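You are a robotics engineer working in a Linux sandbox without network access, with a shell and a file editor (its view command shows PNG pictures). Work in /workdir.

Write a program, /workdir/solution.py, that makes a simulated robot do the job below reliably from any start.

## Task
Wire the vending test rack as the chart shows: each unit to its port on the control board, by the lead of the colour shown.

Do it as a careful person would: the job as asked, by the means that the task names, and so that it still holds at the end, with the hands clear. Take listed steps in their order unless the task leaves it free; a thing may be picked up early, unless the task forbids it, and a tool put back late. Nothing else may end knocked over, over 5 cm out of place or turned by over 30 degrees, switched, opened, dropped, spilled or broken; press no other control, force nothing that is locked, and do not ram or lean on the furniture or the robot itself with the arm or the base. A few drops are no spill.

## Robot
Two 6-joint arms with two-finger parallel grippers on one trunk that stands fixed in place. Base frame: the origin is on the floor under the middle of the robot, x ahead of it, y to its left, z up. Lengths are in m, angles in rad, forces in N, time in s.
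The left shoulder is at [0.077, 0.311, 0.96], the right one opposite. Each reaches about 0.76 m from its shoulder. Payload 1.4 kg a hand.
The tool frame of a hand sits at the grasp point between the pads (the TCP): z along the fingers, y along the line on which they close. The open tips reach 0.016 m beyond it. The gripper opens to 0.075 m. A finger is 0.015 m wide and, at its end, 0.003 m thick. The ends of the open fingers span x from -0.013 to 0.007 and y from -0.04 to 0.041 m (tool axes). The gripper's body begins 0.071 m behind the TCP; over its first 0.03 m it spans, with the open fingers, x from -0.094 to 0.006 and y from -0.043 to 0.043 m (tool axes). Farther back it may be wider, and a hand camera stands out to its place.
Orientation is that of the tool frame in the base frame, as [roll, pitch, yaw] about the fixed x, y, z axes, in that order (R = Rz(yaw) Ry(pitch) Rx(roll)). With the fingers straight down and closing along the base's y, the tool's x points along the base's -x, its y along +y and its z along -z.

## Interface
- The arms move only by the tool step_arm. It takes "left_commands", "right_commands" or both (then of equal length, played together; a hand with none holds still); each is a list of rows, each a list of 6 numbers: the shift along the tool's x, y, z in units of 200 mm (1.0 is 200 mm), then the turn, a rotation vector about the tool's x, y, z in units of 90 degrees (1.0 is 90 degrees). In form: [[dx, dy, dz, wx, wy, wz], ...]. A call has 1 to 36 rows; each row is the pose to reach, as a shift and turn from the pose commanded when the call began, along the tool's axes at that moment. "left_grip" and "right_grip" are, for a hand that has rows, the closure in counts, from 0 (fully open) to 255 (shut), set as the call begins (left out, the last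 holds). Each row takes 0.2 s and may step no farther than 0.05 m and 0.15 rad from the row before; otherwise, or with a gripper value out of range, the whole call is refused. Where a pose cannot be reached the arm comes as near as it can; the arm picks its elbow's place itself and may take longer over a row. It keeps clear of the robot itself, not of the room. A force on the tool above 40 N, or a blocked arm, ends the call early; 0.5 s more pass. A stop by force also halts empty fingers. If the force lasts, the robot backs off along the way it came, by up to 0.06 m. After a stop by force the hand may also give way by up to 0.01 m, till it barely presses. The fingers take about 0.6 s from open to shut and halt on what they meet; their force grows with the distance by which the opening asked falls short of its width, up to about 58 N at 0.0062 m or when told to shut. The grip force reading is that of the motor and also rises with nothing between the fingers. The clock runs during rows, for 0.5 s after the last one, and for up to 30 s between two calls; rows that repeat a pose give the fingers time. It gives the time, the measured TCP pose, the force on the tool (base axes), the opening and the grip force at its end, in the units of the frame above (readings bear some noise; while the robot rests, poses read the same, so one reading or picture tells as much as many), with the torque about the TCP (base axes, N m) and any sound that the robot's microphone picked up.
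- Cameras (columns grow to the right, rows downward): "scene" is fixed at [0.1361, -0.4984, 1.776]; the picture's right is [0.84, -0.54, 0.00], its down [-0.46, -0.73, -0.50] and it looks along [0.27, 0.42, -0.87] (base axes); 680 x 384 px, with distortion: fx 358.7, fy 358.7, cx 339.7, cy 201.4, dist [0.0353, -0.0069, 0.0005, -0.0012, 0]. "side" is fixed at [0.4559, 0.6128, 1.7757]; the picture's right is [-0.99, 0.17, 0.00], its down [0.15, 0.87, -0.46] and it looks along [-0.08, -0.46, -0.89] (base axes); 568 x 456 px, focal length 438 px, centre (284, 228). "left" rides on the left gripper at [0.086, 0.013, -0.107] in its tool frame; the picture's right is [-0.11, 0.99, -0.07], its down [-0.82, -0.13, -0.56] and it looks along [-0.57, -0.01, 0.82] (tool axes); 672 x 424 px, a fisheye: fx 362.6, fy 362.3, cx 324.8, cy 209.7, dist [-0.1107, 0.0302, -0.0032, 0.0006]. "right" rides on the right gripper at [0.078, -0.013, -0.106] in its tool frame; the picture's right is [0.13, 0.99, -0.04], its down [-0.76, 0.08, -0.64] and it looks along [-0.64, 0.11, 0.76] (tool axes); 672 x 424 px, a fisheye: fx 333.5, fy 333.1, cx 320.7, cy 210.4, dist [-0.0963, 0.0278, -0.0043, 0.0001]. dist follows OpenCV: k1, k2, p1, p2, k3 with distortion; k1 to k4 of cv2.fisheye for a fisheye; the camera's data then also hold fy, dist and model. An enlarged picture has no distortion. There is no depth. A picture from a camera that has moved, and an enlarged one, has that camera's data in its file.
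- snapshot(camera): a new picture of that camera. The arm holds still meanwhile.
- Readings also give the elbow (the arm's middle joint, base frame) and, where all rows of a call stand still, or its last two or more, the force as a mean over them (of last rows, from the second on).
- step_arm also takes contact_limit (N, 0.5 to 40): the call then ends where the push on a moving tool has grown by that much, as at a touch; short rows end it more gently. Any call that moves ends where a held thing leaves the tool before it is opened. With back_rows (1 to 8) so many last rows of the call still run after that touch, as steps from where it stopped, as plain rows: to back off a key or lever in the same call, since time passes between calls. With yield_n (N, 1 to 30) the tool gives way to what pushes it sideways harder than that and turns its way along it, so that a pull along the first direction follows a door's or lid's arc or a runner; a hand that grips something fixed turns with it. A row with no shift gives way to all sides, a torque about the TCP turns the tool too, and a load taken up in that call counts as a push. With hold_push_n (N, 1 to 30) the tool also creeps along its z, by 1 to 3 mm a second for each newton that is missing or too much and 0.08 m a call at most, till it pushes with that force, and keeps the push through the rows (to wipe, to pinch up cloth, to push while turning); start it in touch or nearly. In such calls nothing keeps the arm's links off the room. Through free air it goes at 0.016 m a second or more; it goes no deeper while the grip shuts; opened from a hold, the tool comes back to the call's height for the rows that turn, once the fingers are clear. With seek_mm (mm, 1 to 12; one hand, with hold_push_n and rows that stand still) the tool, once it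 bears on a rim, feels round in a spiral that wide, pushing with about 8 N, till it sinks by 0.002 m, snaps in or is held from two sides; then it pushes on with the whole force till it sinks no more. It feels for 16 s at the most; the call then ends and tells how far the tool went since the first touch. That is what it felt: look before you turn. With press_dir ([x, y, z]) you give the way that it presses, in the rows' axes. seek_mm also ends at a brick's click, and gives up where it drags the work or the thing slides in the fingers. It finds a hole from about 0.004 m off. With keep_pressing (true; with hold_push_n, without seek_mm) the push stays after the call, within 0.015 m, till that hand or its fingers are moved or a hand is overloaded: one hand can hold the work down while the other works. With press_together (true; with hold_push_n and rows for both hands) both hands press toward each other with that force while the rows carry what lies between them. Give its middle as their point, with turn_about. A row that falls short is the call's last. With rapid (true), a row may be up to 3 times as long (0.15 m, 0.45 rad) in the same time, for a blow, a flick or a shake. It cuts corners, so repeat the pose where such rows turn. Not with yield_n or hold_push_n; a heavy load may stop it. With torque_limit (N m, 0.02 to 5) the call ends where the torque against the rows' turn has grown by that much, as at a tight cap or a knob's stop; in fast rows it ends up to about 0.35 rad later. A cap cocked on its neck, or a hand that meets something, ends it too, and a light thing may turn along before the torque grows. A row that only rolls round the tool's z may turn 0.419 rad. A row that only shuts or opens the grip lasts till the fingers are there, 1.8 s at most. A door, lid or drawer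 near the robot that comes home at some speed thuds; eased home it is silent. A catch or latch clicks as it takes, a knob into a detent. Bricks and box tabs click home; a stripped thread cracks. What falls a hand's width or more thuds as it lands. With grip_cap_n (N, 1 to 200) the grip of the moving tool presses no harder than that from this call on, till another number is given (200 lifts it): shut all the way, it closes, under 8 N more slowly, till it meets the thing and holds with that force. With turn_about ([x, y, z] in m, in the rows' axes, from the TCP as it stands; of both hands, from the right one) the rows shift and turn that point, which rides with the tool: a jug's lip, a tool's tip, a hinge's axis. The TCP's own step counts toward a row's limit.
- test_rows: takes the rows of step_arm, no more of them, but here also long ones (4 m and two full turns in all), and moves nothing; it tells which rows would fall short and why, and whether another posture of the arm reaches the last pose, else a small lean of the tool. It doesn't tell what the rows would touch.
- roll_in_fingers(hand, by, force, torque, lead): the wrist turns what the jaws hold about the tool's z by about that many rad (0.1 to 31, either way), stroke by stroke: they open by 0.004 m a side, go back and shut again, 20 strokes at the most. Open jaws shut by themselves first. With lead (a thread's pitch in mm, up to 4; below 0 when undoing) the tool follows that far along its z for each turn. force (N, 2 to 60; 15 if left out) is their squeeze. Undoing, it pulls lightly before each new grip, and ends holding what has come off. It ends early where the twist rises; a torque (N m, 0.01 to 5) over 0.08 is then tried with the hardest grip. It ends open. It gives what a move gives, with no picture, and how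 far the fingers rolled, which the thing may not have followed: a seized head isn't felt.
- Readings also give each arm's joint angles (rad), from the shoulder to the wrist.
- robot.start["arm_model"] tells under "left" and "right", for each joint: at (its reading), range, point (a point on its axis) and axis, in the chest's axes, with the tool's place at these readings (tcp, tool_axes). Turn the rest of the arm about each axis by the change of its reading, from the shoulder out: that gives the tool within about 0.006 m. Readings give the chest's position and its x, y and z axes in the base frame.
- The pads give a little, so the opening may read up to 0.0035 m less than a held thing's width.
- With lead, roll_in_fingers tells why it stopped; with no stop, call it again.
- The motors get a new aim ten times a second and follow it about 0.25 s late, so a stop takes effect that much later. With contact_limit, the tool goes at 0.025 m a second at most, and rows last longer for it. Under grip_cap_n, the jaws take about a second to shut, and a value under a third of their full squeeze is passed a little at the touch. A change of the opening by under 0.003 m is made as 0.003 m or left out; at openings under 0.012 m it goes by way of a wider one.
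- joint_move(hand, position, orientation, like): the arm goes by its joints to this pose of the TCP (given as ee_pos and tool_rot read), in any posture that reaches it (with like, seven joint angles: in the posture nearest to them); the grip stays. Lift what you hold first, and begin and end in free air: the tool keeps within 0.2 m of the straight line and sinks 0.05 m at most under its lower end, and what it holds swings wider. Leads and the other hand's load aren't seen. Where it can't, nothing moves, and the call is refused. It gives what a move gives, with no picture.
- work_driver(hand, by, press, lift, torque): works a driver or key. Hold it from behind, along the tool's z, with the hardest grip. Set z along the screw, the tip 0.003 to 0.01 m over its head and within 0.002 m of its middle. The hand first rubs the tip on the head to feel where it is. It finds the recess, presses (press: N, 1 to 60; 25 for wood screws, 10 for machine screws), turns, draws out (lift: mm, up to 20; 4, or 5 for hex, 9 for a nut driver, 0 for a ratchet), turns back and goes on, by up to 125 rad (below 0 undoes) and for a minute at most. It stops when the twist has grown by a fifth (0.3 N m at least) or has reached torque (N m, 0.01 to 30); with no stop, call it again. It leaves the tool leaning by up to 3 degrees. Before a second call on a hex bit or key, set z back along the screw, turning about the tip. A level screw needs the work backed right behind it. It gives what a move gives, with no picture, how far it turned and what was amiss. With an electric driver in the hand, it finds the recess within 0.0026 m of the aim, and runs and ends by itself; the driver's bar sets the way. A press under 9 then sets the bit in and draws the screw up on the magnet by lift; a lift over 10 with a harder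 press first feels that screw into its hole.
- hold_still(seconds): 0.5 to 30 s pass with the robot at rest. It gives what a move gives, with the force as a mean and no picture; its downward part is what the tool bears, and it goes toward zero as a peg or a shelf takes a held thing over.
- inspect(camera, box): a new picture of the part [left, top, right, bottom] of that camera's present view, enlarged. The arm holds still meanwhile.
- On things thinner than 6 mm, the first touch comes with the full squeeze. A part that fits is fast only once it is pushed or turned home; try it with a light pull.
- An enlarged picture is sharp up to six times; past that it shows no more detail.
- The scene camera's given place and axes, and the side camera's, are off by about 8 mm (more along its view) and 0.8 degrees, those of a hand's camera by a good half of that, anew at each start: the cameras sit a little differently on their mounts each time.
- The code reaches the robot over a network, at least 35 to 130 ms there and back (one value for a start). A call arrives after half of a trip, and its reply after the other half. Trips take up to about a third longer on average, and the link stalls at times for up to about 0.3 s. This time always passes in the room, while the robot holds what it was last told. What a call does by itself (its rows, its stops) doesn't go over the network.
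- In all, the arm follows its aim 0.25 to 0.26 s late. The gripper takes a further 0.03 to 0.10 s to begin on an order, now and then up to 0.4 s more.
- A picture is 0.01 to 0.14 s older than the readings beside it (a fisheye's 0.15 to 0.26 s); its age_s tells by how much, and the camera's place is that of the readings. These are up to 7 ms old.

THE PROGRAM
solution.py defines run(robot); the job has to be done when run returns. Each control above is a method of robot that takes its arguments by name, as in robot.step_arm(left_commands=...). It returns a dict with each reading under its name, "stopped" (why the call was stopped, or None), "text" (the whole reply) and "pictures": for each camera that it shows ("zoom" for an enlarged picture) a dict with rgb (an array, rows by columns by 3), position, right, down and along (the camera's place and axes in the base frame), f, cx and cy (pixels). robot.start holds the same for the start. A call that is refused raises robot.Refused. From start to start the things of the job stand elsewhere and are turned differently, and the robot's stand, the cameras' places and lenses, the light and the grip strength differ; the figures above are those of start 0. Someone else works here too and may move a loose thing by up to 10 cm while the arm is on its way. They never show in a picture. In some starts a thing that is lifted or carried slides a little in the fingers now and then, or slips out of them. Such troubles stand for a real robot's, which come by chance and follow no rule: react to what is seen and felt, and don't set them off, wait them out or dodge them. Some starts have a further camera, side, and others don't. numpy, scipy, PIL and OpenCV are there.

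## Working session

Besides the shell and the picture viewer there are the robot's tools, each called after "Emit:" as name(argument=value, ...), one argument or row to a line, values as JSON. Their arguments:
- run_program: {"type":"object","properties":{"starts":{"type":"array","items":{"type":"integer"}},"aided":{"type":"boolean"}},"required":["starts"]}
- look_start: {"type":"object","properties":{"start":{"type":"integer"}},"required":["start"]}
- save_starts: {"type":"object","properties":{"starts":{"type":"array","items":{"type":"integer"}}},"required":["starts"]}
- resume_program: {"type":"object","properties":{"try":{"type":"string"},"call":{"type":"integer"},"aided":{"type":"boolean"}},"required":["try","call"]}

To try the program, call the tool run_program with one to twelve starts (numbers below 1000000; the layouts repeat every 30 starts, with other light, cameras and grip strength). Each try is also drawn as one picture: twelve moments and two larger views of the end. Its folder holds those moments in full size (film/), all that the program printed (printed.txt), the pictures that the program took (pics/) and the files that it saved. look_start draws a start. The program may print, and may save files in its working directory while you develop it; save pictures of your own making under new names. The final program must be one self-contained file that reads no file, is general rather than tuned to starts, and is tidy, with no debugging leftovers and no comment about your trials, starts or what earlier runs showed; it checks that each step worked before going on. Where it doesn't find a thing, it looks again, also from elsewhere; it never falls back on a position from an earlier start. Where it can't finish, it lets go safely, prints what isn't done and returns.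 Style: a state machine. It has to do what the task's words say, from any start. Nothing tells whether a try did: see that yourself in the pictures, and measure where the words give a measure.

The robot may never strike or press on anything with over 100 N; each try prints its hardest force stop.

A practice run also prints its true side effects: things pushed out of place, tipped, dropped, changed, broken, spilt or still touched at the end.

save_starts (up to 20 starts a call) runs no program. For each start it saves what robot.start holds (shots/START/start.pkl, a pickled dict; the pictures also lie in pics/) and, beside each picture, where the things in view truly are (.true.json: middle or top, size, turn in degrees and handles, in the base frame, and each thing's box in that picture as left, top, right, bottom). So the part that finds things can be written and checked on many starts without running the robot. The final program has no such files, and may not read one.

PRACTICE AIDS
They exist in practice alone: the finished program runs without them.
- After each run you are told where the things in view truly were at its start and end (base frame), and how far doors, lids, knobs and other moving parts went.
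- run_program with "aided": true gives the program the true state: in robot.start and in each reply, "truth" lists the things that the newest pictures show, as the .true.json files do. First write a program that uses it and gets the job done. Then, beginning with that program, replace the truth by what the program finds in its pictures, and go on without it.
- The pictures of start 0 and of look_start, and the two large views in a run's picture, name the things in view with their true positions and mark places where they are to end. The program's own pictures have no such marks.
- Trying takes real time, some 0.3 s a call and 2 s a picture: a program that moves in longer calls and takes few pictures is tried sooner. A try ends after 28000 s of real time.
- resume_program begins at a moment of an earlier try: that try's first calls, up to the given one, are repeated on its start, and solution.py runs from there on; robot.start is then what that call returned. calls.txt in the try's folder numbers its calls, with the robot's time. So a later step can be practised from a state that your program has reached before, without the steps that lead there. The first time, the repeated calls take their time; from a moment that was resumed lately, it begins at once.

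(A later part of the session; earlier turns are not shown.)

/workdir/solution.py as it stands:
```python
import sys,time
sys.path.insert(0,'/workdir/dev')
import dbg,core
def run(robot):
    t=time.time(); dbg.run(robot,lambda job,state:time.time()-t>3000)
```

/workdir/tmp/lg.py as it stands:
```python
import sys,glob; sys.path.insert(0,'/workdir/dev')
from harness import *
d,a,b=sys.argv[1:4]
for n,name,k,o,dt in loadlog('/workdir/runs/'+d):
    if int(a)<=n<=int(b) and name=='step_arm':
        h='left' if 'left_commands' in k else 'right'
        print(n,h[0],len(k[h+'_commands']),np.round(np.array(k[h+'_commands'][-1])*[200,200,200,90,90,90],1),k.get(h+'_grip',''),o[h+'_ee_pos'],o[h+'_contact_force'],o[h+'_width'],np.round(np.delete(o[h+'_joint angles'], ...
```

```bash
cd /workdir && sed -n 640,1180p dev/core.py
```

```text
    paths = apply(plug, [[[-0.027, 0, 0]]]) * [1, 1, 0] + CABLE_RADIUS * UP
    headings, scores = np.array([heading_of(plug) + np.pi]), np.zeros(1)
    turns = np.arange(-30, 31, 6) * DEG
    best, best_score = paths[0], 0.0
    for _ in range(50):
        tried = (headings[:, None] + turns).ravel()
        ahead = np.stack([np.cos(tried), np.sin(tried), 0 * tried], 1)
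        places = np.repeat(paths[:, -1], len(turns), 0) + 0.005 * ahead
        shown = np.max([np.clip(ridge(view, colour, places, np.cross(UP, ahead)), 0, 4) * ~scene.hidden(view, places)
                        for view in views], 0)
        inside, before = scene.inside_edge(places), scene.inside_edge(places - 0.005 * ahead)
        shown *= (inside > -0.04) & ((np.abs(inside) > 0.012) | (np.abs(inside - before) > 0.002))
        totals = (scores[:, None] - 1.5 * turns ** 2).ravel() + np.tanh(1.2 * shown) + 0.05 * shown - 0.35
        order = np.argsort(-totals)
        order = order[np.sort(np.unique(np.c_[places / 0.001, tried / 0.1][order].round(), True, axis=0)[1])[:40]]
        paths = np.concatenate([paths[order // len(turns)], places[order, None]], 1)
        headings, scores = tried[order], totals[order]
        if scores[0] > best_score:
            best, best_score = paths[0], scores[0]
        elif scores[0] < best_score - 2.5:
            break
    return best


# ---------------------------------------------------------------------------------------------- the arms

OPEN = 0.075
JOINT_GIVE = np.array([0, 0.04, 0.025, 0.02, 0, 0])
STIFFNESS = np.array([80.0, 80.0, 80.0, 10.0, 10.0, 10.0])
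CAMERA_FIELD = np.array([0.85, 0.62])
FINGERTIPS = np.array([[0.004, -0.039, 0.016], [0.004, 0.039, 0.016]])


class Chain:
    """Forward and inverse kinematics of one arm, for many poses at once."""

    def __init__(self, model, chest):
        self.used = [k for k, axis in enumerate(model["axis"]) if norm(np.array(axis)) > 0.5]
        self.rest = np.array(model["at"])[self.used]
        self.low, self.high = np.array(model["range"])[self.used].T
        self.points = apply(chest, np.array(model["point"])[self.used])
        self.axes = unit(np.array(model["axis"])[self.used]) @ chest[:3, :3].T
        self.tool = chest @ pose(model["tcp"], Rotation.from_matrix(np.array(model["tool_axes"]).T).as_matrix())

    def forward(self, angles):
        """Tool poses, joint places and joint axes for rows of joint angles."""
        R, shift = np.tile(np.eye(3), (len(angles), 1, 1)), np.zeros((len(angles), 3))
        places, axes = [], []
        for point, axis, turn in zip(self.points, self.axes, (angles - self.rest).T):
            places.append(R @ point + shift)
            axes.append(R @ axis)
            K = np.cross(np.eye(3), axis)
            R = R @ (np.eye(3) + np.sin(turn)[:, None, None] * K + (1 - np.cos(turn))[:, None, None] * (K @ K))
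            shift = places[-1] - R @ point
        tools = np.tile(np.eye(4), (len(angles), 1, 1))
        tools[:, :3, :3], tools[:, :3, 3] = R, shift
        return tools @ self.tool, np.stack(places, 1), np.stack(axes, 1)

    def sag(self, angles):
        """How far each joint gives under the hand's weight."""
        tools, places, axes = self.forward(angles)
        weight_at = (places[:, -1] + tools[:, :3, 3]) / 2
        return (np.cross(weight_at[:, None] - places, -UP) * axes).sum(2) * JOINT_GIVE

    def solve(self, targets, margin=0.0, near=None):
        """Joint angles for tool poses, and whether each is reached with the elbow bent and off the limits."""
        targets = np.array(targets).reshape(-1, 4, 4)
        upper_arm, forearm = unit(np.diff(self.points[1:4], axis=0))
        low, high = self.low + margin, self.high - margin
        low[2] = self.rest[2] - np.arccos(upper_arm @ forearm) + max(0.03, 0.2 + 3 * margin)
        angles = np.broadcast_to(np.clip(self.rest if near is None else near, low, high), (len(targets), 6))
        for _ in range(40):
            tools, places, axes = self.forward(angles)
            shift = targets[:, :3, 3] - tools[:, :3, 3]
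            turn = rotvec(targets[:, :3, :3] @ tools[:, :3, :3].transpose(0, 2, 1))
            error = np.concatenate([shift, 0.25 * turn], 1)
            Jt = np.concatenate([np.cross(axes, tools[:, None, :3, 3] - places), 0.25 * axes], 2)
            damping = (1e-5 + 0.02 * norm(error))[:, None, None] * np.eye(6)
            for _ in range(2):
                step = np.linalg.solve(Jt @ Jt.transpose(0, 2, 1) + damping, Jt @ error[..., None])[..., 0]
                Jt[np.where(step < 0, angles <= low, angles >= high)] = 0
            angles = np.clip(angles + step * np.minimum(1, 0.5 / (norm(step) + 1e-9))[:, None], low, high)
            if norm(step).max() < 2e-5:
                break
        return angles, norm(error) < 1e-3


def picture_pose(picture):
    axes = np.array([picture["right"], picture["down"], picture["along"]], float).T
    return pose(picture["position"], Rotation.from_matrix(axes).as_matrix())


class Arm:
    """One arm with its camera. All poses that go in and out are the hand's true ones, in the rack's frame.

    They differ from the readings by the joints' offsets and sag; the offsets and the rack's place are learnt
    from sights of the rack.
    """

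    def __init__(self, robot, name):
        self.robot, self.name, self.partner = robot, name, None
        self.side = 1 if name == "left" else -1
        start = robot.start
        self.chain = Chain(start["arm_model"][name], pose(start["chest position"], np.array(start["chest axes"]).T))
        self.base, self.offsets, self.snaps, self.thuds = np.eye(4), np.zeros(6), 0, 0
        self.read(start)
        self.command, self.command_known = self.angles.copy(), True
        self.lens = {key: value for key, value in start["pictures"][name].items() if key != "rgb"}
        self.given_mount = inv(self.reading) @ picture_pose(self.lens)
        self.mount = self.given_mount.copy()

    def read(self, reply):
        rotation = Rotation.from_euler("xyz", reply[self.name + "_tool_rot"]).as_matrix()
        self.angles = np.array(reply[self.name + "_joint angles"])[self.chain.used]
        self.take_reading(pose(reply[self.name + "_ee_pos"], rotation))
        self.width = reply[self.name + "_width"]
        self.listen(reply)

    def listen(self, reply):
        heard = reply.get("heard") or ""
        self.snaps += "snap" in heard
        self.thuds += "thud" in heard

    def take_reading(self, reading):
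        self.reading = reading
        self.angles = self.chain.solve(reading, -0.2, self.angles)[0][0]

    def true_pose(self, angles):
        angles = np.atleast_2d(angles)
        return self.base @ self.chain.forward(angles + self.offsets + self.chain.sag(angles))[0]

    def solve(self, poses, margin=0.03):
        """The motor angles that put the hand at each pose, and whether the arm can take them."""
        true_angles, reached = self.chain.solve(inv(self.base) @ np.array(poses), -0.1)
        angles = true_angles - self.offsets
        angles -= self.chain.sag(angles - self.chain.sag(angles))
        allowed, within = self.chain.solve(self.chain.forward(angles)[0], margin, angles + 1e-3)
        return allowed, reached & within

    @property
    def tool(self):
        return self.true_pose(self.angles)[0]

    @property
    def aim(self):
        return self.true_pose(self.command)[0]

    @property
    def lag(self):
        return norm((self.aim - self.tool)[:3, 3])

    @property
    def shoulder(self):
        return apply(self.base, self.chain.points[1])

    def stretch(self, place):
        return norm((place - self.shoulder)[:2])

    def calibrate(self, sights):
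        """Fits the rack's place and the joints' offsets to pairs of motor angles and camera poses."""
        angles, cameras = (np.array(column) for column in zip(*sights))
        rough = cameras[0] @ inv(self.chain.forward(angles[:1])[0][0] @ self.mount)
        mount = self.mount
        spread = np.r_[0.004, 0.004, 1e-4, 0.01, 0.01, 0.06, 0.06, 0.06, [0.001] * 3, [0.008] * 3]

        def misfit(x):
            self.base = level(x[:3], x[3]) @ pose(rotation=rot([x[4], x[5], 0]))
            self.offsets, self.mount = x[6:12], nudged(mount, x[12:18])
            errors = [np.r_[difference(T @ self.mount, camera)] for T, camera in zip(self.true_pose(angles), cameras)]
            return np.r_[(errors / np.repeat([0.0015, 0.004], 3)).ravel(), x[4:] / spread]

        fit = least_squares(misfit, np.r_[rough[:3, 3], heading_of(rough), np.zeros(14)], loss="soft_l1")
        return np.median(np.abs(misfit(fit.x))) < 2

    def centre_camera(self, views):
        """Corrects the camera's place on the hand by the open fingertips, which stay dark in all the views."""
        brightest = cv2.GaussianBlur(np.max([view.rgb.max(2) for view in views], 0), (0, 0), 0.7)
        view = View(dict(rgb=views[0].rgb, f=views[0].f, cx=views[0].centre[0], cy=views[0].centre[1]), self.mount)
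        span = 0.14 * view.f
        across, ahead = np.meshgrid(np.arange(-span, span, 0.25), np.arange(-1.5 * span, span, 0.25))
        tips = []
        for tip in FINGERTIPS:
            pixel = view.project(tip)
            forward = unit(pixel - view.project(tip + [0, 0.003 * np.sign(tip[1]), -0.02]))
            grid = pixel + ahead[..., None] * forward + across[..., None] * [-forward[1], forward[0]]
            patch = sample(brightest, grid)
            dark, light = np.percentile(patch, [2, 60])
            labels, count = ndimage.label(patch < 0.55 * dark + 0.45 * light)
            if not count:
                return False
            finger = labels == 1 + np.argmax(np.bincount(labels.ravel())[1:])
            tips.append(grid[finger & (ahead > ahead[finger].max() - 0.005 * view.f)].mean(0))
        fit = least_squares(lambda shift: (view.project(FINGERTIPS - shift) - tips).ravel(), np.zeros(3))
        if norm(fit.x) > 0.035 or norm(fit.fun) > 0.02 * view.f:
            return False
        self.mount = shifted(self.mount, fit.x)
        return True

    def within_reach(self, T):
        """This pose, drawn toward the shoulder as far as it takes to reach it."""
        inward = unit((self.shoulder - T[:3, 3]) * [1, 1, 0])
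        poses = [shifted(T, inward * shift) for shift in np.arange(0, 0.25, 0.01)]
        return poses[np.argmax(self.solve(poses)[1])]

    def drive(self, path, width=None, **options):
        """Runs through motor angles, with a row for each or more. Gives why the robot stopped early, or None."""
        if width is not None:
            options[self.name + "_grip"] = int(round(255 * (1 - width / OPEN)))
        path = np.array([self.command, *path])
        for _ in range(2):
            poses = self.chain.forward(path)[0]
            counts = [len(between(A, B, 0.045, 0.14)) for A, B in zip(poses, poses[1:])]
            path = np.vstack([path[0], *[np.linspace(a, b, n + 1)[1:] for a, b, n in zip(path, path[1:], counts)]])
        for first in range(1, len(path), 36):
            part = path[first:first + 36]
            steps = inv(self.chain.forward(self.command[None])[0][0]) @ self.chain.forward(part)[0]
            rows = [[*map(float, T[:3, 3] / 0.2), *map(float, rotvec(T[:3, :3]) / (np.pi / 2))] for T in steps]
            reply = self.robot.step_arm(**{self.name + "_commands": rows}, **options)
            self.read(reply)
            self.partner.read(reply)
            self.command = part[-1]
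            if "out of reach" in reply["text"]:
                self.command, self.command_known = self.angles, False
            if reply["stopped"]:
                for arm in (self, self.partner):
                    arm.command, arm.command_known = arm.angles, False
                return reply["stopped"]
        return None

    def restate(self):
        """Rows count from the pose last commanded. Where the robot has altered that, it is given anew, close by
        and with the joints off their limits."""
        angles, like = self.chain.solve(self.reading, 0.08, self.angles)[0], np.zeros(7)
        like[self.chain.used], target = angles[0], self.chain.forward(angles)[0][0]
        orientation = Rotation.from_matrix(target[:3, :3]).as_euler("xyz")
        with contextlib.suppress(self.robot.Refused):
            self.read(self.robot.joint_move(hand=self.name, position=target[:3, 3].tolist(),
                                            orientation=orientation.tolist(), like=like.tolist()))
            self.command, self.command_known = angles[0], True

    def move(self, *waypoints, step=0.04, rest=0, **options):
        """Goes along straight lines through the waypoints and stands for rest rows."""
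        poses = route([self.aim, *waypoints], step)
        return self.drive(self.solve(poses + poses[-1:] * rest, 0.01)[0], **options)

    def grip(self, width):
        self.drive([self.command] * 3, width=width)

    def correct(self, target, step=0.015):
        """Goes to a pose close by, allowing for how far friction leaves the hand from its aim."""
        shift, turn = difference(self.tool, self.aim)
        share = 1 / max(1, norm(shift) / 0.008, norm(turn) / 0.04)
        self.move(pose(target[:3, 3] + share * shift, rot(share * turn) @ target[:3, :3]), step=step, rest=1)

    def settle(self, target, within):
        """Corrects till the hand rests this near to a pose. False if something holds it back."""
        for _ in range(3):
            self.correct(target)
            if norm((target - self.tool)[:3, 3]) < within or self.lag > 0.014:
                break
        return norm((target - self.tool)[:3, 3]) < within + 0.005

    def loaded(self, target, point, force):
        """The motor angles at which the soft joints hold the hand at a pose while a point of it exerts a force."""
        angles = self.solve([target], 0.01)[0][0]
        _, places, axes = self.chain.forward((angles + self.offsets)[None])
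        leverage = np.cross(axes[0], apply(inv(self.base), point) - places[0]) @ self.base[:3, :3].T
        return angles + leverage @ force / STIFFNESS

    def look(self, target, half_width):
        """A picture round a point; half_width is the tangent of half the angle that it spans."""
        local = apply(inv(self.tool @ self.mount), target)
        wanted = local[:2] / max(local[2], 1e-3)
        middle = np.clip(wanted, -CAMERA_FIELD, CAMERA_FIELD)
        off = norm(unit(np.r_[wanted, 1]) - unit(np.r_[middle, 1]))
        return self.picture(middle, max(half_width, min(half_width + off, 0.7)))

    def picture(self, middle, half_width):
        lens = self.lens
        K = np.array([[lens["f"], 0, lens["cx"]], [0, lens.get("fy", lens["f"]), lens["cy"]], [0, 0, 1]])
        ends = np.add(middle, [[[-half_width, 0], [half_width, 0]]])
        (left, row_a), (right, row_b) = cv2.fisheye.distortPoints(ends, K, np.array(lens["dist"], float))[0]
        row = int(np.clip((row_a + row_b) / 2, 8, 415))
        left = int(np.clip(left, 0, 640))
        box = [left, row - 8, int(np.clip(right, left + 24, 672)), row + 8]
        reply = self.robot.inspect(camera=self.name, box=box)
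        picture = reply["pictures"]["zoom"]
        self.listen(reply)
        self.take_reading(picture_pose(picture) @ inv(self.given_mount))
        return View(picture, self.tool @ self.mount)


# ---------------------------------------------------------------------------------------------- room for the hand

FINGER_PROFILE = np.array([[-0.094, -0.070], [-0.094, -0.061], [-0.077, -0.057], [-0.057, -0.047], [-0.040, -0.033],
                           [-0.023, -0.015], [-0.013, 0], [0, 0.016], [0.006, 0.016], [0.006, 0], [0.006, -0.02],
                           [0.006, -0.045], [0.006, -0.070]])
FINGER_BACK = np.array([[x, z] for z, front in ((-0.066, -0.09), (-0.054, -0.065), (-0.04, -0.04), (-0.025, -0.025))
                        for x in np.arange(-0.007, front, -0.013)])


def hand_spheres(arm, width):
    """Middles (in the tool's frame) and radii of spheres that stand for fingers, gripper body and camera."""
    profile = np.concatenate([FINGER_PROFILE, (FINGER_PROFILE[1:] + FINGER_PROFILE[:-1]) / 2, FINGER_BACK])
    fingers = [[x, sign * (width / 2 + np.interp(-z, [-0.016, 0, 0.06], [0.003, 0.006, 0.025])), z, 0]
               for x, z in profile for sign in (-1, 1)]
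    body = itertools.product((-0.072, -0.044, -0.016), (-0.022, 0.022), (-0.093, -0.125), [0.024])
    wrist = [[-0.044, 0, z, 0.04] for z in (-0.16, -0.2, -0.24)] + [[-0.135, 0, -0.17, 0.055]]
    camera = np.linspace([*apply(arm.mount, [0, 0, -0.02]), 0.024], [0, 0, -0.13, 0.012], 5)
    spheres = np.array([*fingers, *body, *wrist, *camera])
    return spheres[:, :3], spheres[:, 3]


def box_distance(points, frame, boxes):
    """The distance from each point to the nearest of these boxes (below zero: inside it)."""
    local = apply(inv(frame), points).astype(np.float32)
    nearest = np.inf
    for low, high in boxes.astype(np.float32):
        out = np.maximum(low - local, local - high)
        nearest = np.minimum(nearest, norm(np.maximum(out, 0)) + np.minimum(out.max(-1), 0))
    return nearest


def seat(socket):
    """The pose of a plug that is home in this socket."""
    return pose([-BODY_HALF, SOCKETS[socket], SOCKET_HEIGHT])


class Scene:
    """What is known of the things round the rack."""

    def __init__(self):
        self.chart = None
        self.table_middle, self.table_radius = np.zeros(3), 1.0
        self.loose = {colour: [] for colour in INKS}
        self.filled, self.sliding_force = set(), SLIDING_FORCE

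    def fixtures(self):
        chart = [] if self.chart is None else [(self.chart, CHART_SHEET)]
        return [(np.eye(4), RACK_PARTS), *chart, *[(seat(socket), PLUG_BOX) for socket in self.filled]]

    def others(self, plug):
        return [other for plugs in self.loose.values() for other in plugs if other is not plug]

    def inside_edge(self, places):
        return self.table_radius - norm((places - self.table_middle)[..., :2])

    def on_bare_table(self, places):
        return (self.inside_edge(places) > 0) & (box_distance(places, np.eye(4), RACK_PARTS) > 0.004)

    def under_cable(self, place, but):
        """Whether the cable from a filled socket, other than these, runs over this place."""
        return place[0] < 0 and any(abs(place[1] - SOCKETS[socket]) < 0.036 for socket in self.filled - set(but))

    def hidden(self, view, places):
        """Which places are behind the rack or the chart as this camera sees them."""
        hidden = np.zeros(len(places), bool)
        for frame, boxes in self.fixtures():
            local = apply(inv(frame), places)[:, None]
            sight = apply(inv(frame), view.camera[:3, 3]) - local
            crossings = (boxes.transpose(1, 0, 2)[:, None] - local) / np.where(sight == 0, 1e-9, sight)
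            hidden |= (np.maximum(crossings.min(0).max(-1), 0) < np.minimum(crossings.max(0).min(-1), 1)).any(1)
        return hidden

    def room(self, arm, poses, width, plugs=()):
        """The gap between the hand, at each of these poses, and the rack, the chart and the plugs."""
        middles, radii = hand_spheres(arm, width)
        poses = np.asarray(poses)
        points = middles @ poses[:, :3, :3].transpose(0, 2, 1) + poses[:, None, :3, 3]
        things = self.fixtures() + [(plug, PLUG_BOX) for plug in plugs]
        gaps = [box_distance(points, *thing) for thing in things] + [points[..., 2] + 0.02 * (radii == 0)]
        return (np.min(gaps, 0) - radii).min(1)

    def carry_over(self, change):
        """Moves all that is known into the frame of a rack that stands elsewhere."""
        self.chart = None if self.chart is None else change @ self.chart
        self.table_middle = apply(change, self.table_middle)
        self.loose = {colour: [change @ plug for plug in plugs] for colour, plugs in self.loose.items()}


# ---------------------------------------------------------------------------------------------- what a hand can do

HOIST_HEIGHT = 0.45
LIGHT_STRAIN, FIRM_STRAIN = 0.028, 0.055
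SHORT_STROKE, LONG_STROKE = 0.011, 0.035
OVERVIEWS = ((-0.07, 0.16, 0.2, 0, 22), (-0.09, 0.05, 0.16, -10, 35), (-0.12, 0.24, 0.24, -20, 25))


def hold_at(lean):
    """The hand's pose against a plug that it holds by the rear of the body, with the fingertips off the table."""
    return pose([-0.016 * np.sin(lean), 0, 0.016 * np.cos(lean) - 0.0013], tool_axes(0, lean))


def twisted(yaw, tilt):
    """The offset of a grasp that is askew to its plug. The jaws will turn the plug, so they take it deeper."""
    askew = abs(np.sin(yaw))
    deeper = [0.005 * ramp(askew, 0.45, 0.75), 0, -0.0025 * ramp(askew, 0.3, 0.55)]
    return pose(rotation=rot(UP * yaw) @ rot(AHEAD * tilt)) @ pose(deeper)


class Grasp:
    def __init__(self, plug, twist, hold, opening):
        self.plug, self.twist, self.hold, self.opening, self.pitch = plug, twist, hold, opening, 0.0

    def tool(self):
        plug = level(self.plug[:3, 3], heading_of(self.plug)) @ pose(rotation=rot(LEFT * self.pitch))
        return plug @ self.twist @ self.hold


class Hand(Arm):
    """An arm that knows the scene and keeps clear of it."""

    def __init__(self, robot, name, scene):
        super().__init__(robot, name)
        self.scene = scene
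        self.hold = self.off_rack = None
        self.askew, self.failed_grasps = False, []

    @property
    def held(self):
        return self.tool @ inv(self.hold)

    def mirrored(self, x, y, z, heading, lean):
        """A pose given for the left hand (angles in degrees), as this hand takes it on its own side."""
        return self.within_reach(pose([x, self.side * y, z], tool_axes(self.side * heading * DEG, lean * DEG)))

    def way_to(self, target):
        """Waypoints to a pose that rise as far as it takes to pass over what is in the way."""
        ends, ways = np.array([self.aim, target]), []
        gaps = self.scene.room(self, ends, self.width)
        for height in (0, 0.08, 0.12, 0.16, 0.2, 0.25, 0.3):
            raised = [self.within_reach(shifted(T, UP * max(0, height - T[2, 3]))) for T in ends]
            poses = np.array(route([ends[0], *raised, target], 0.015))
            from_ends = norm(poses[:, None, :3, 3] - ends[:, :3, 3])
            wanted = np.minimum(0.025, (gaps - 0.003 + 0.1 * from_ends).min(1))
            ways.append((min(0, (self.scene.room(self, poses, self.width) - wanted).min()), [*raised, target]))
            if ways[-1][0] == 0:
                break
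        return max(ways, key=lambda way: way[0])[1]

    def travel(self, target, step=0.04, **options):
        for _ in range(2):
            self.move(*self.way_to(target), step=step, **options)
            if self.command_known:
                break
            self.restate()

    def park(self):
        place = self.base @ pose([0.28, 0.45 * self.side, 1.0], tool_axes(0, 20 * DEG))
        if norm(np.r_[difference(self.aim, place)]) > 0.05:
            self.travel(place)

    def sight_rack(self):
        """Places the hand against the rack anew. As the rack may have slid, all else is shifted alike in its frame."""
        rack = track_rack(self.look(np.array([0, np.clip(self.tool[1, 3], -0.22, 0.21), SOCKET_HEIGHT]), 0.75))
        if rack is None:
            rack = find_rack(self.picture([0, -0.2], 1.0))
        if rack is None:
            return False
        assumed, seen = self.tool[:3, 3], apply(inv(rack), self.tool[:3, 3])
        change = level([*seen[:2], assumed[2]], -heading_of(rack)) @ pose(-assumed)
        self.scene.carry_over(change)
        self.partner.base = change @ self.partner.base
        self.base = shifted(change @ self.base, (seen - assumed)[2] * UP)
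        return True

    def overlook_rack(self):
        for sight in OVERVIEWS:
            self.travel(self.mirrored(*sight), width=OPEN, rest=1)
            if self.sight_rack():
                return True
        return False

    def close_up(self, plug):
        distance = norm(plug[:3, 3] - (self.tool @ self.mount)[:3, 3])
        return self.look(plug[:3, 3], np.clip(0.04 / distance, 0.16, 0.3))

    def confirm(self, lead, plug, reach=0.015):
        """A closer look at a plug that should lie about here. Gives its pose and how sure that is."""
        guesses = [level([*plug[:2, 3], PLUG_HEIGHT], heading_of(plug) + turn * DEG) for turn in (0, -15, 15)]
        return lying_plug(self.close_up(plug), lead.colour, lead.shape, guesses, reach)

    def plan_grasp(self, plug, width, leans, yaws, goals, tilts):
        """The best grasp on a plug with which the hand can bring it to a goal (the earlier ones are preferred),
        and that goal; or None. Grasps like those that have failed are shunned."""
        holds, others = np.array([hold_at(lean * DEG) for lean in leans]), self.scene.others(plug)
        ends = (np.array(goals) @ holds[:, None]).reshape(-1, 4, 4)
        served = (self.solve(ends)[1] & (self.scene.room(self, ends, width) > 0.001)).reshape(len(holds), -1)
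        choices = np.array(list(itertools.product(np.flatnonzero(served.any(1)), yaws, tilts)))
        if not len(choices):
            return None
        for opening in width + np.array([0.022, 0.013]):
            grasps = [Grasp(plug, twisted(yaw * DEG, tilt * DEG), holds[k], opening) for k, yaw, tilt in choices]
            tools = np.array([grasp.tool() for grasp in grasps])
            room = np.min([self.scene.room(self, [shifted(T, UP * rise) for T in tools], opening, others)
                           for rise in (0, 0.01, 0.02, 0.03, 0.045, 0.06)], 0)
            goal = served.argmax(1)[choices[:, 0]]
            askew = np.abs(wrap(2 * choices[:, 1] * DEG)) / 2 + np.abs(choices[:, 2]) * DEG
            cost = 0.1 * choices[:, 0] + askew + 0.3 * goal + 2 * (np.abs(choices[:, 1]) > 90)
            cost = cost - 80 * np.minimum(room, 0.014) + 0.5 * ~self.solve(tools, 0.1)[1]
            for failed in self.failed_near(plug):
                cost += np.exp(-(norm(rotvec(tools[:, :3, :3] @ failed[:3, :3].T)) / 0.2) ** 2)
            cost[(room < 0.004) | ~self.solve(tools, 0.045)[1]] = np.inf
            if np.isfinite(cost.min()):
                return grasps[np.argmin(cost)], goals[goal[np.argmin(cost)]]
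        return None

    def refit(self, grasp, plug):
        """Fits a grasp to where its plug is now seen, following the plug's pitch as far as there is room."""
        grasp.plug = plug
        for grasp.pitch in np.linspace(-np.arcsin(plug[2, 0]), 0, 5):
            if self.scene.room(self, [grasp.tool()], grasp.opening)[0] > 0.003 and self.solve([grasp.tool()])[1][0]:
                break

    def failed_near(self, plug):
        return [tool for tool in self.failed_grasps if norm((tool - plug)[:2, 3]) < 0.02]

    def has_plug(self, shape):
        """By the opening. Taken askew, a plug may be held corner to corner."""
        return 0.0105 < self.width < np.hypot(shape.width, 2 * BODY_HALF * self.askew) + 0.0015

    def lift_plug(self, shape):
        """Raises the plug that was just gripped. If its nose is under the rack's rim, that is drawn out first."""
        backs = np.arange(0, 0.035, 0.004)[:, None] * -self.held[:3, 0] * [1, 1, 0]
        back = backs[np.argmax(box_distance(apply(self.held, shape.tip) + backs, np.eye(4), RACK_PARTS) > 0.012)]
        self.move(shifted(self.aim, back), shifted(self.aim, back + 0.03 * UP - 0.008 * self.held[:3, 0]), step=0.015)

    def measure_hold(self, lead):
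        """Looks how the plug sits in the fingers. False if it is not seen there."""
        if not self.has_plug(lead.shape):
            return False
        view = self.close_up(self.held)
        plug, score = held_plug(view, lead.colour, lead.shape, self.held)
        if score < 0.42 or filling(view, lead.colour, lead.shape, plug) < 0.25:
            return False
        self.hold = inv(plug) @ self.tool
        return True

    def can_insert(self):
        """The plug sits so that fingers, gripper and camera stay clear when it goes home."""
        return self.hold[0, 3] < -0.003 and 31 * DEG < np.arcsin(self.hold[0, 2]) < 54 * DEG
```

```bash
cd /workdir && python3 tmp/lg.py 072_start66 90 97; echo; python3 tmp/lg.py 072_start38 310 317
```

```text
90 l 4 [22.2  2.2 22.   0.4  0.6  0.6]  [0.4653, 0.1007, 0.7743] [-1.7, -0.2, 1.0] 0.0397 [ 0.42  0.59  2.09 -0.25  1.45 -0.08]  
92 l 2 [ 7.   1.9 12.4 -0.3 -0.9 -0.2]  [0.4703, 0.0998, 0.7616] [4.1, -1.7, -2.4] 0.0397 [ 0.42  0.64  2.1  -0.33  1.45 -0.08]  
93 l 2 [ 2.5 -0.3 -0.1 -0.1  0.5 -0.2]  [0.4691, 0.1013, 0.7591] [-0.8, -1.0, 1.4] 0.0397 [ 0.42  0.65  2.1  -0.32  1.45 -0.08]  
94 l 3 [ 0.  0.  0.  0. -0. -0.] 255 [0.4682, 0.0998, 0.7595] [3.3, -1.3, -2.7] 0.017 [ 0.42  0.64  2.1  -0.32  1.45 -0.08] stopped in row 1 (left hand): the force on the tool passed its limit at 40 N (the readings 
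95 l 4 [-13.8  -1.  -27.8  -0.   -0.    0. ]  [0.4622, 0.1042, 0.7884] [2.1, -1.2, -2.5] 0.0177 [ 0.42  0.54  2.12 -0.24  1.45 -0.08]  
96 l 7 [ -8.5  29.2 -24.4 -20.8  -0.7 -24.5]  [0.4684, 0.138, 0.8091] [0.1, 0.8, -1.0] 0.0177 [ 0.44  0.47  2.1  -0.1   1.82  0.37]  

310 l 4 [27.1 10.5 16.8 -0.4  0.4 -0.2]  [0.5235, 0.2453, 0.7794] [3.9, 1.8, -0.5] 0.0398 [ 0.1   0.6   2.17 -0.47  1.67  0.54]  
312 l 3 [11.7  6.  12.2  0.1  0.   0. ]  [0.5234, 0.2455, 0.7656] [0.5, -0.4, 0.2] 0.0398 [ 0.1   0.65  2.17 -0.52  1.67  0.54] stopped in row 3 (left hand): the force on the tool passed its limit at 40 N (the readings 
313 l 2 [3.6 1.8 2.8 0.1 0.1 0.2]  [0.5241, 0.2455, 0.765] [-0.1, 0.5, 1.6] 0.0398 [ 0.1   0.65  2.18 -0.53  1.67  0.54]  
314 l 2 [ 3.7  1.9  1.9 -0.1  0.4  0.2]  [0.524, 0.2458, 0.7645] [-3.0, 0.5, 4.6] 0.0398 [ 0.1   0.66  2.18 -0.53  1.67  0.53]  
315 l 3 [0. 0. 0. 0. 0. 0.] 255 [0.5239, 0.2459, 0.7632] [-0.7, 0.6, 3.3] 0.0173 [ 0.1   0.66  2.18 -0.54  1.67  0.54]  
316 l 5 [ -2.2  -8.8 -37.3   0.    0.1  -0.1]  [0.498, 0.2392, 0.7835] [2.4, 1.1, -1.4] 0.0171 [ 0.13  0.53  2.27 -0.48  1.68  0.55]  
317 l 15 [  60.3 -149.8  -25.4    3.4    2.8   20.8]  [0.49, 0.076, 0.8134] [-2.0, 1.2, 2.7] 0.0171 [ 0.55  0.57  1.97 -0.14  1.9   0.5 ]  
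```

```bash
cd /workdir && cp dev/core.py solution.py && awk 'length>120' solution.py | wc -l && grep -n "open(\|pickle\|truth\|^import\|^from" solution.py
```

```text
0
8:import contextlib
9:import itertools
11:import cv2
12:import numpy as np
13:from scipy import ndimage
14:from scipy.optimize import least_squares, linear_sum_assignment
15:from scipy.spatial.transform import Rotation
```

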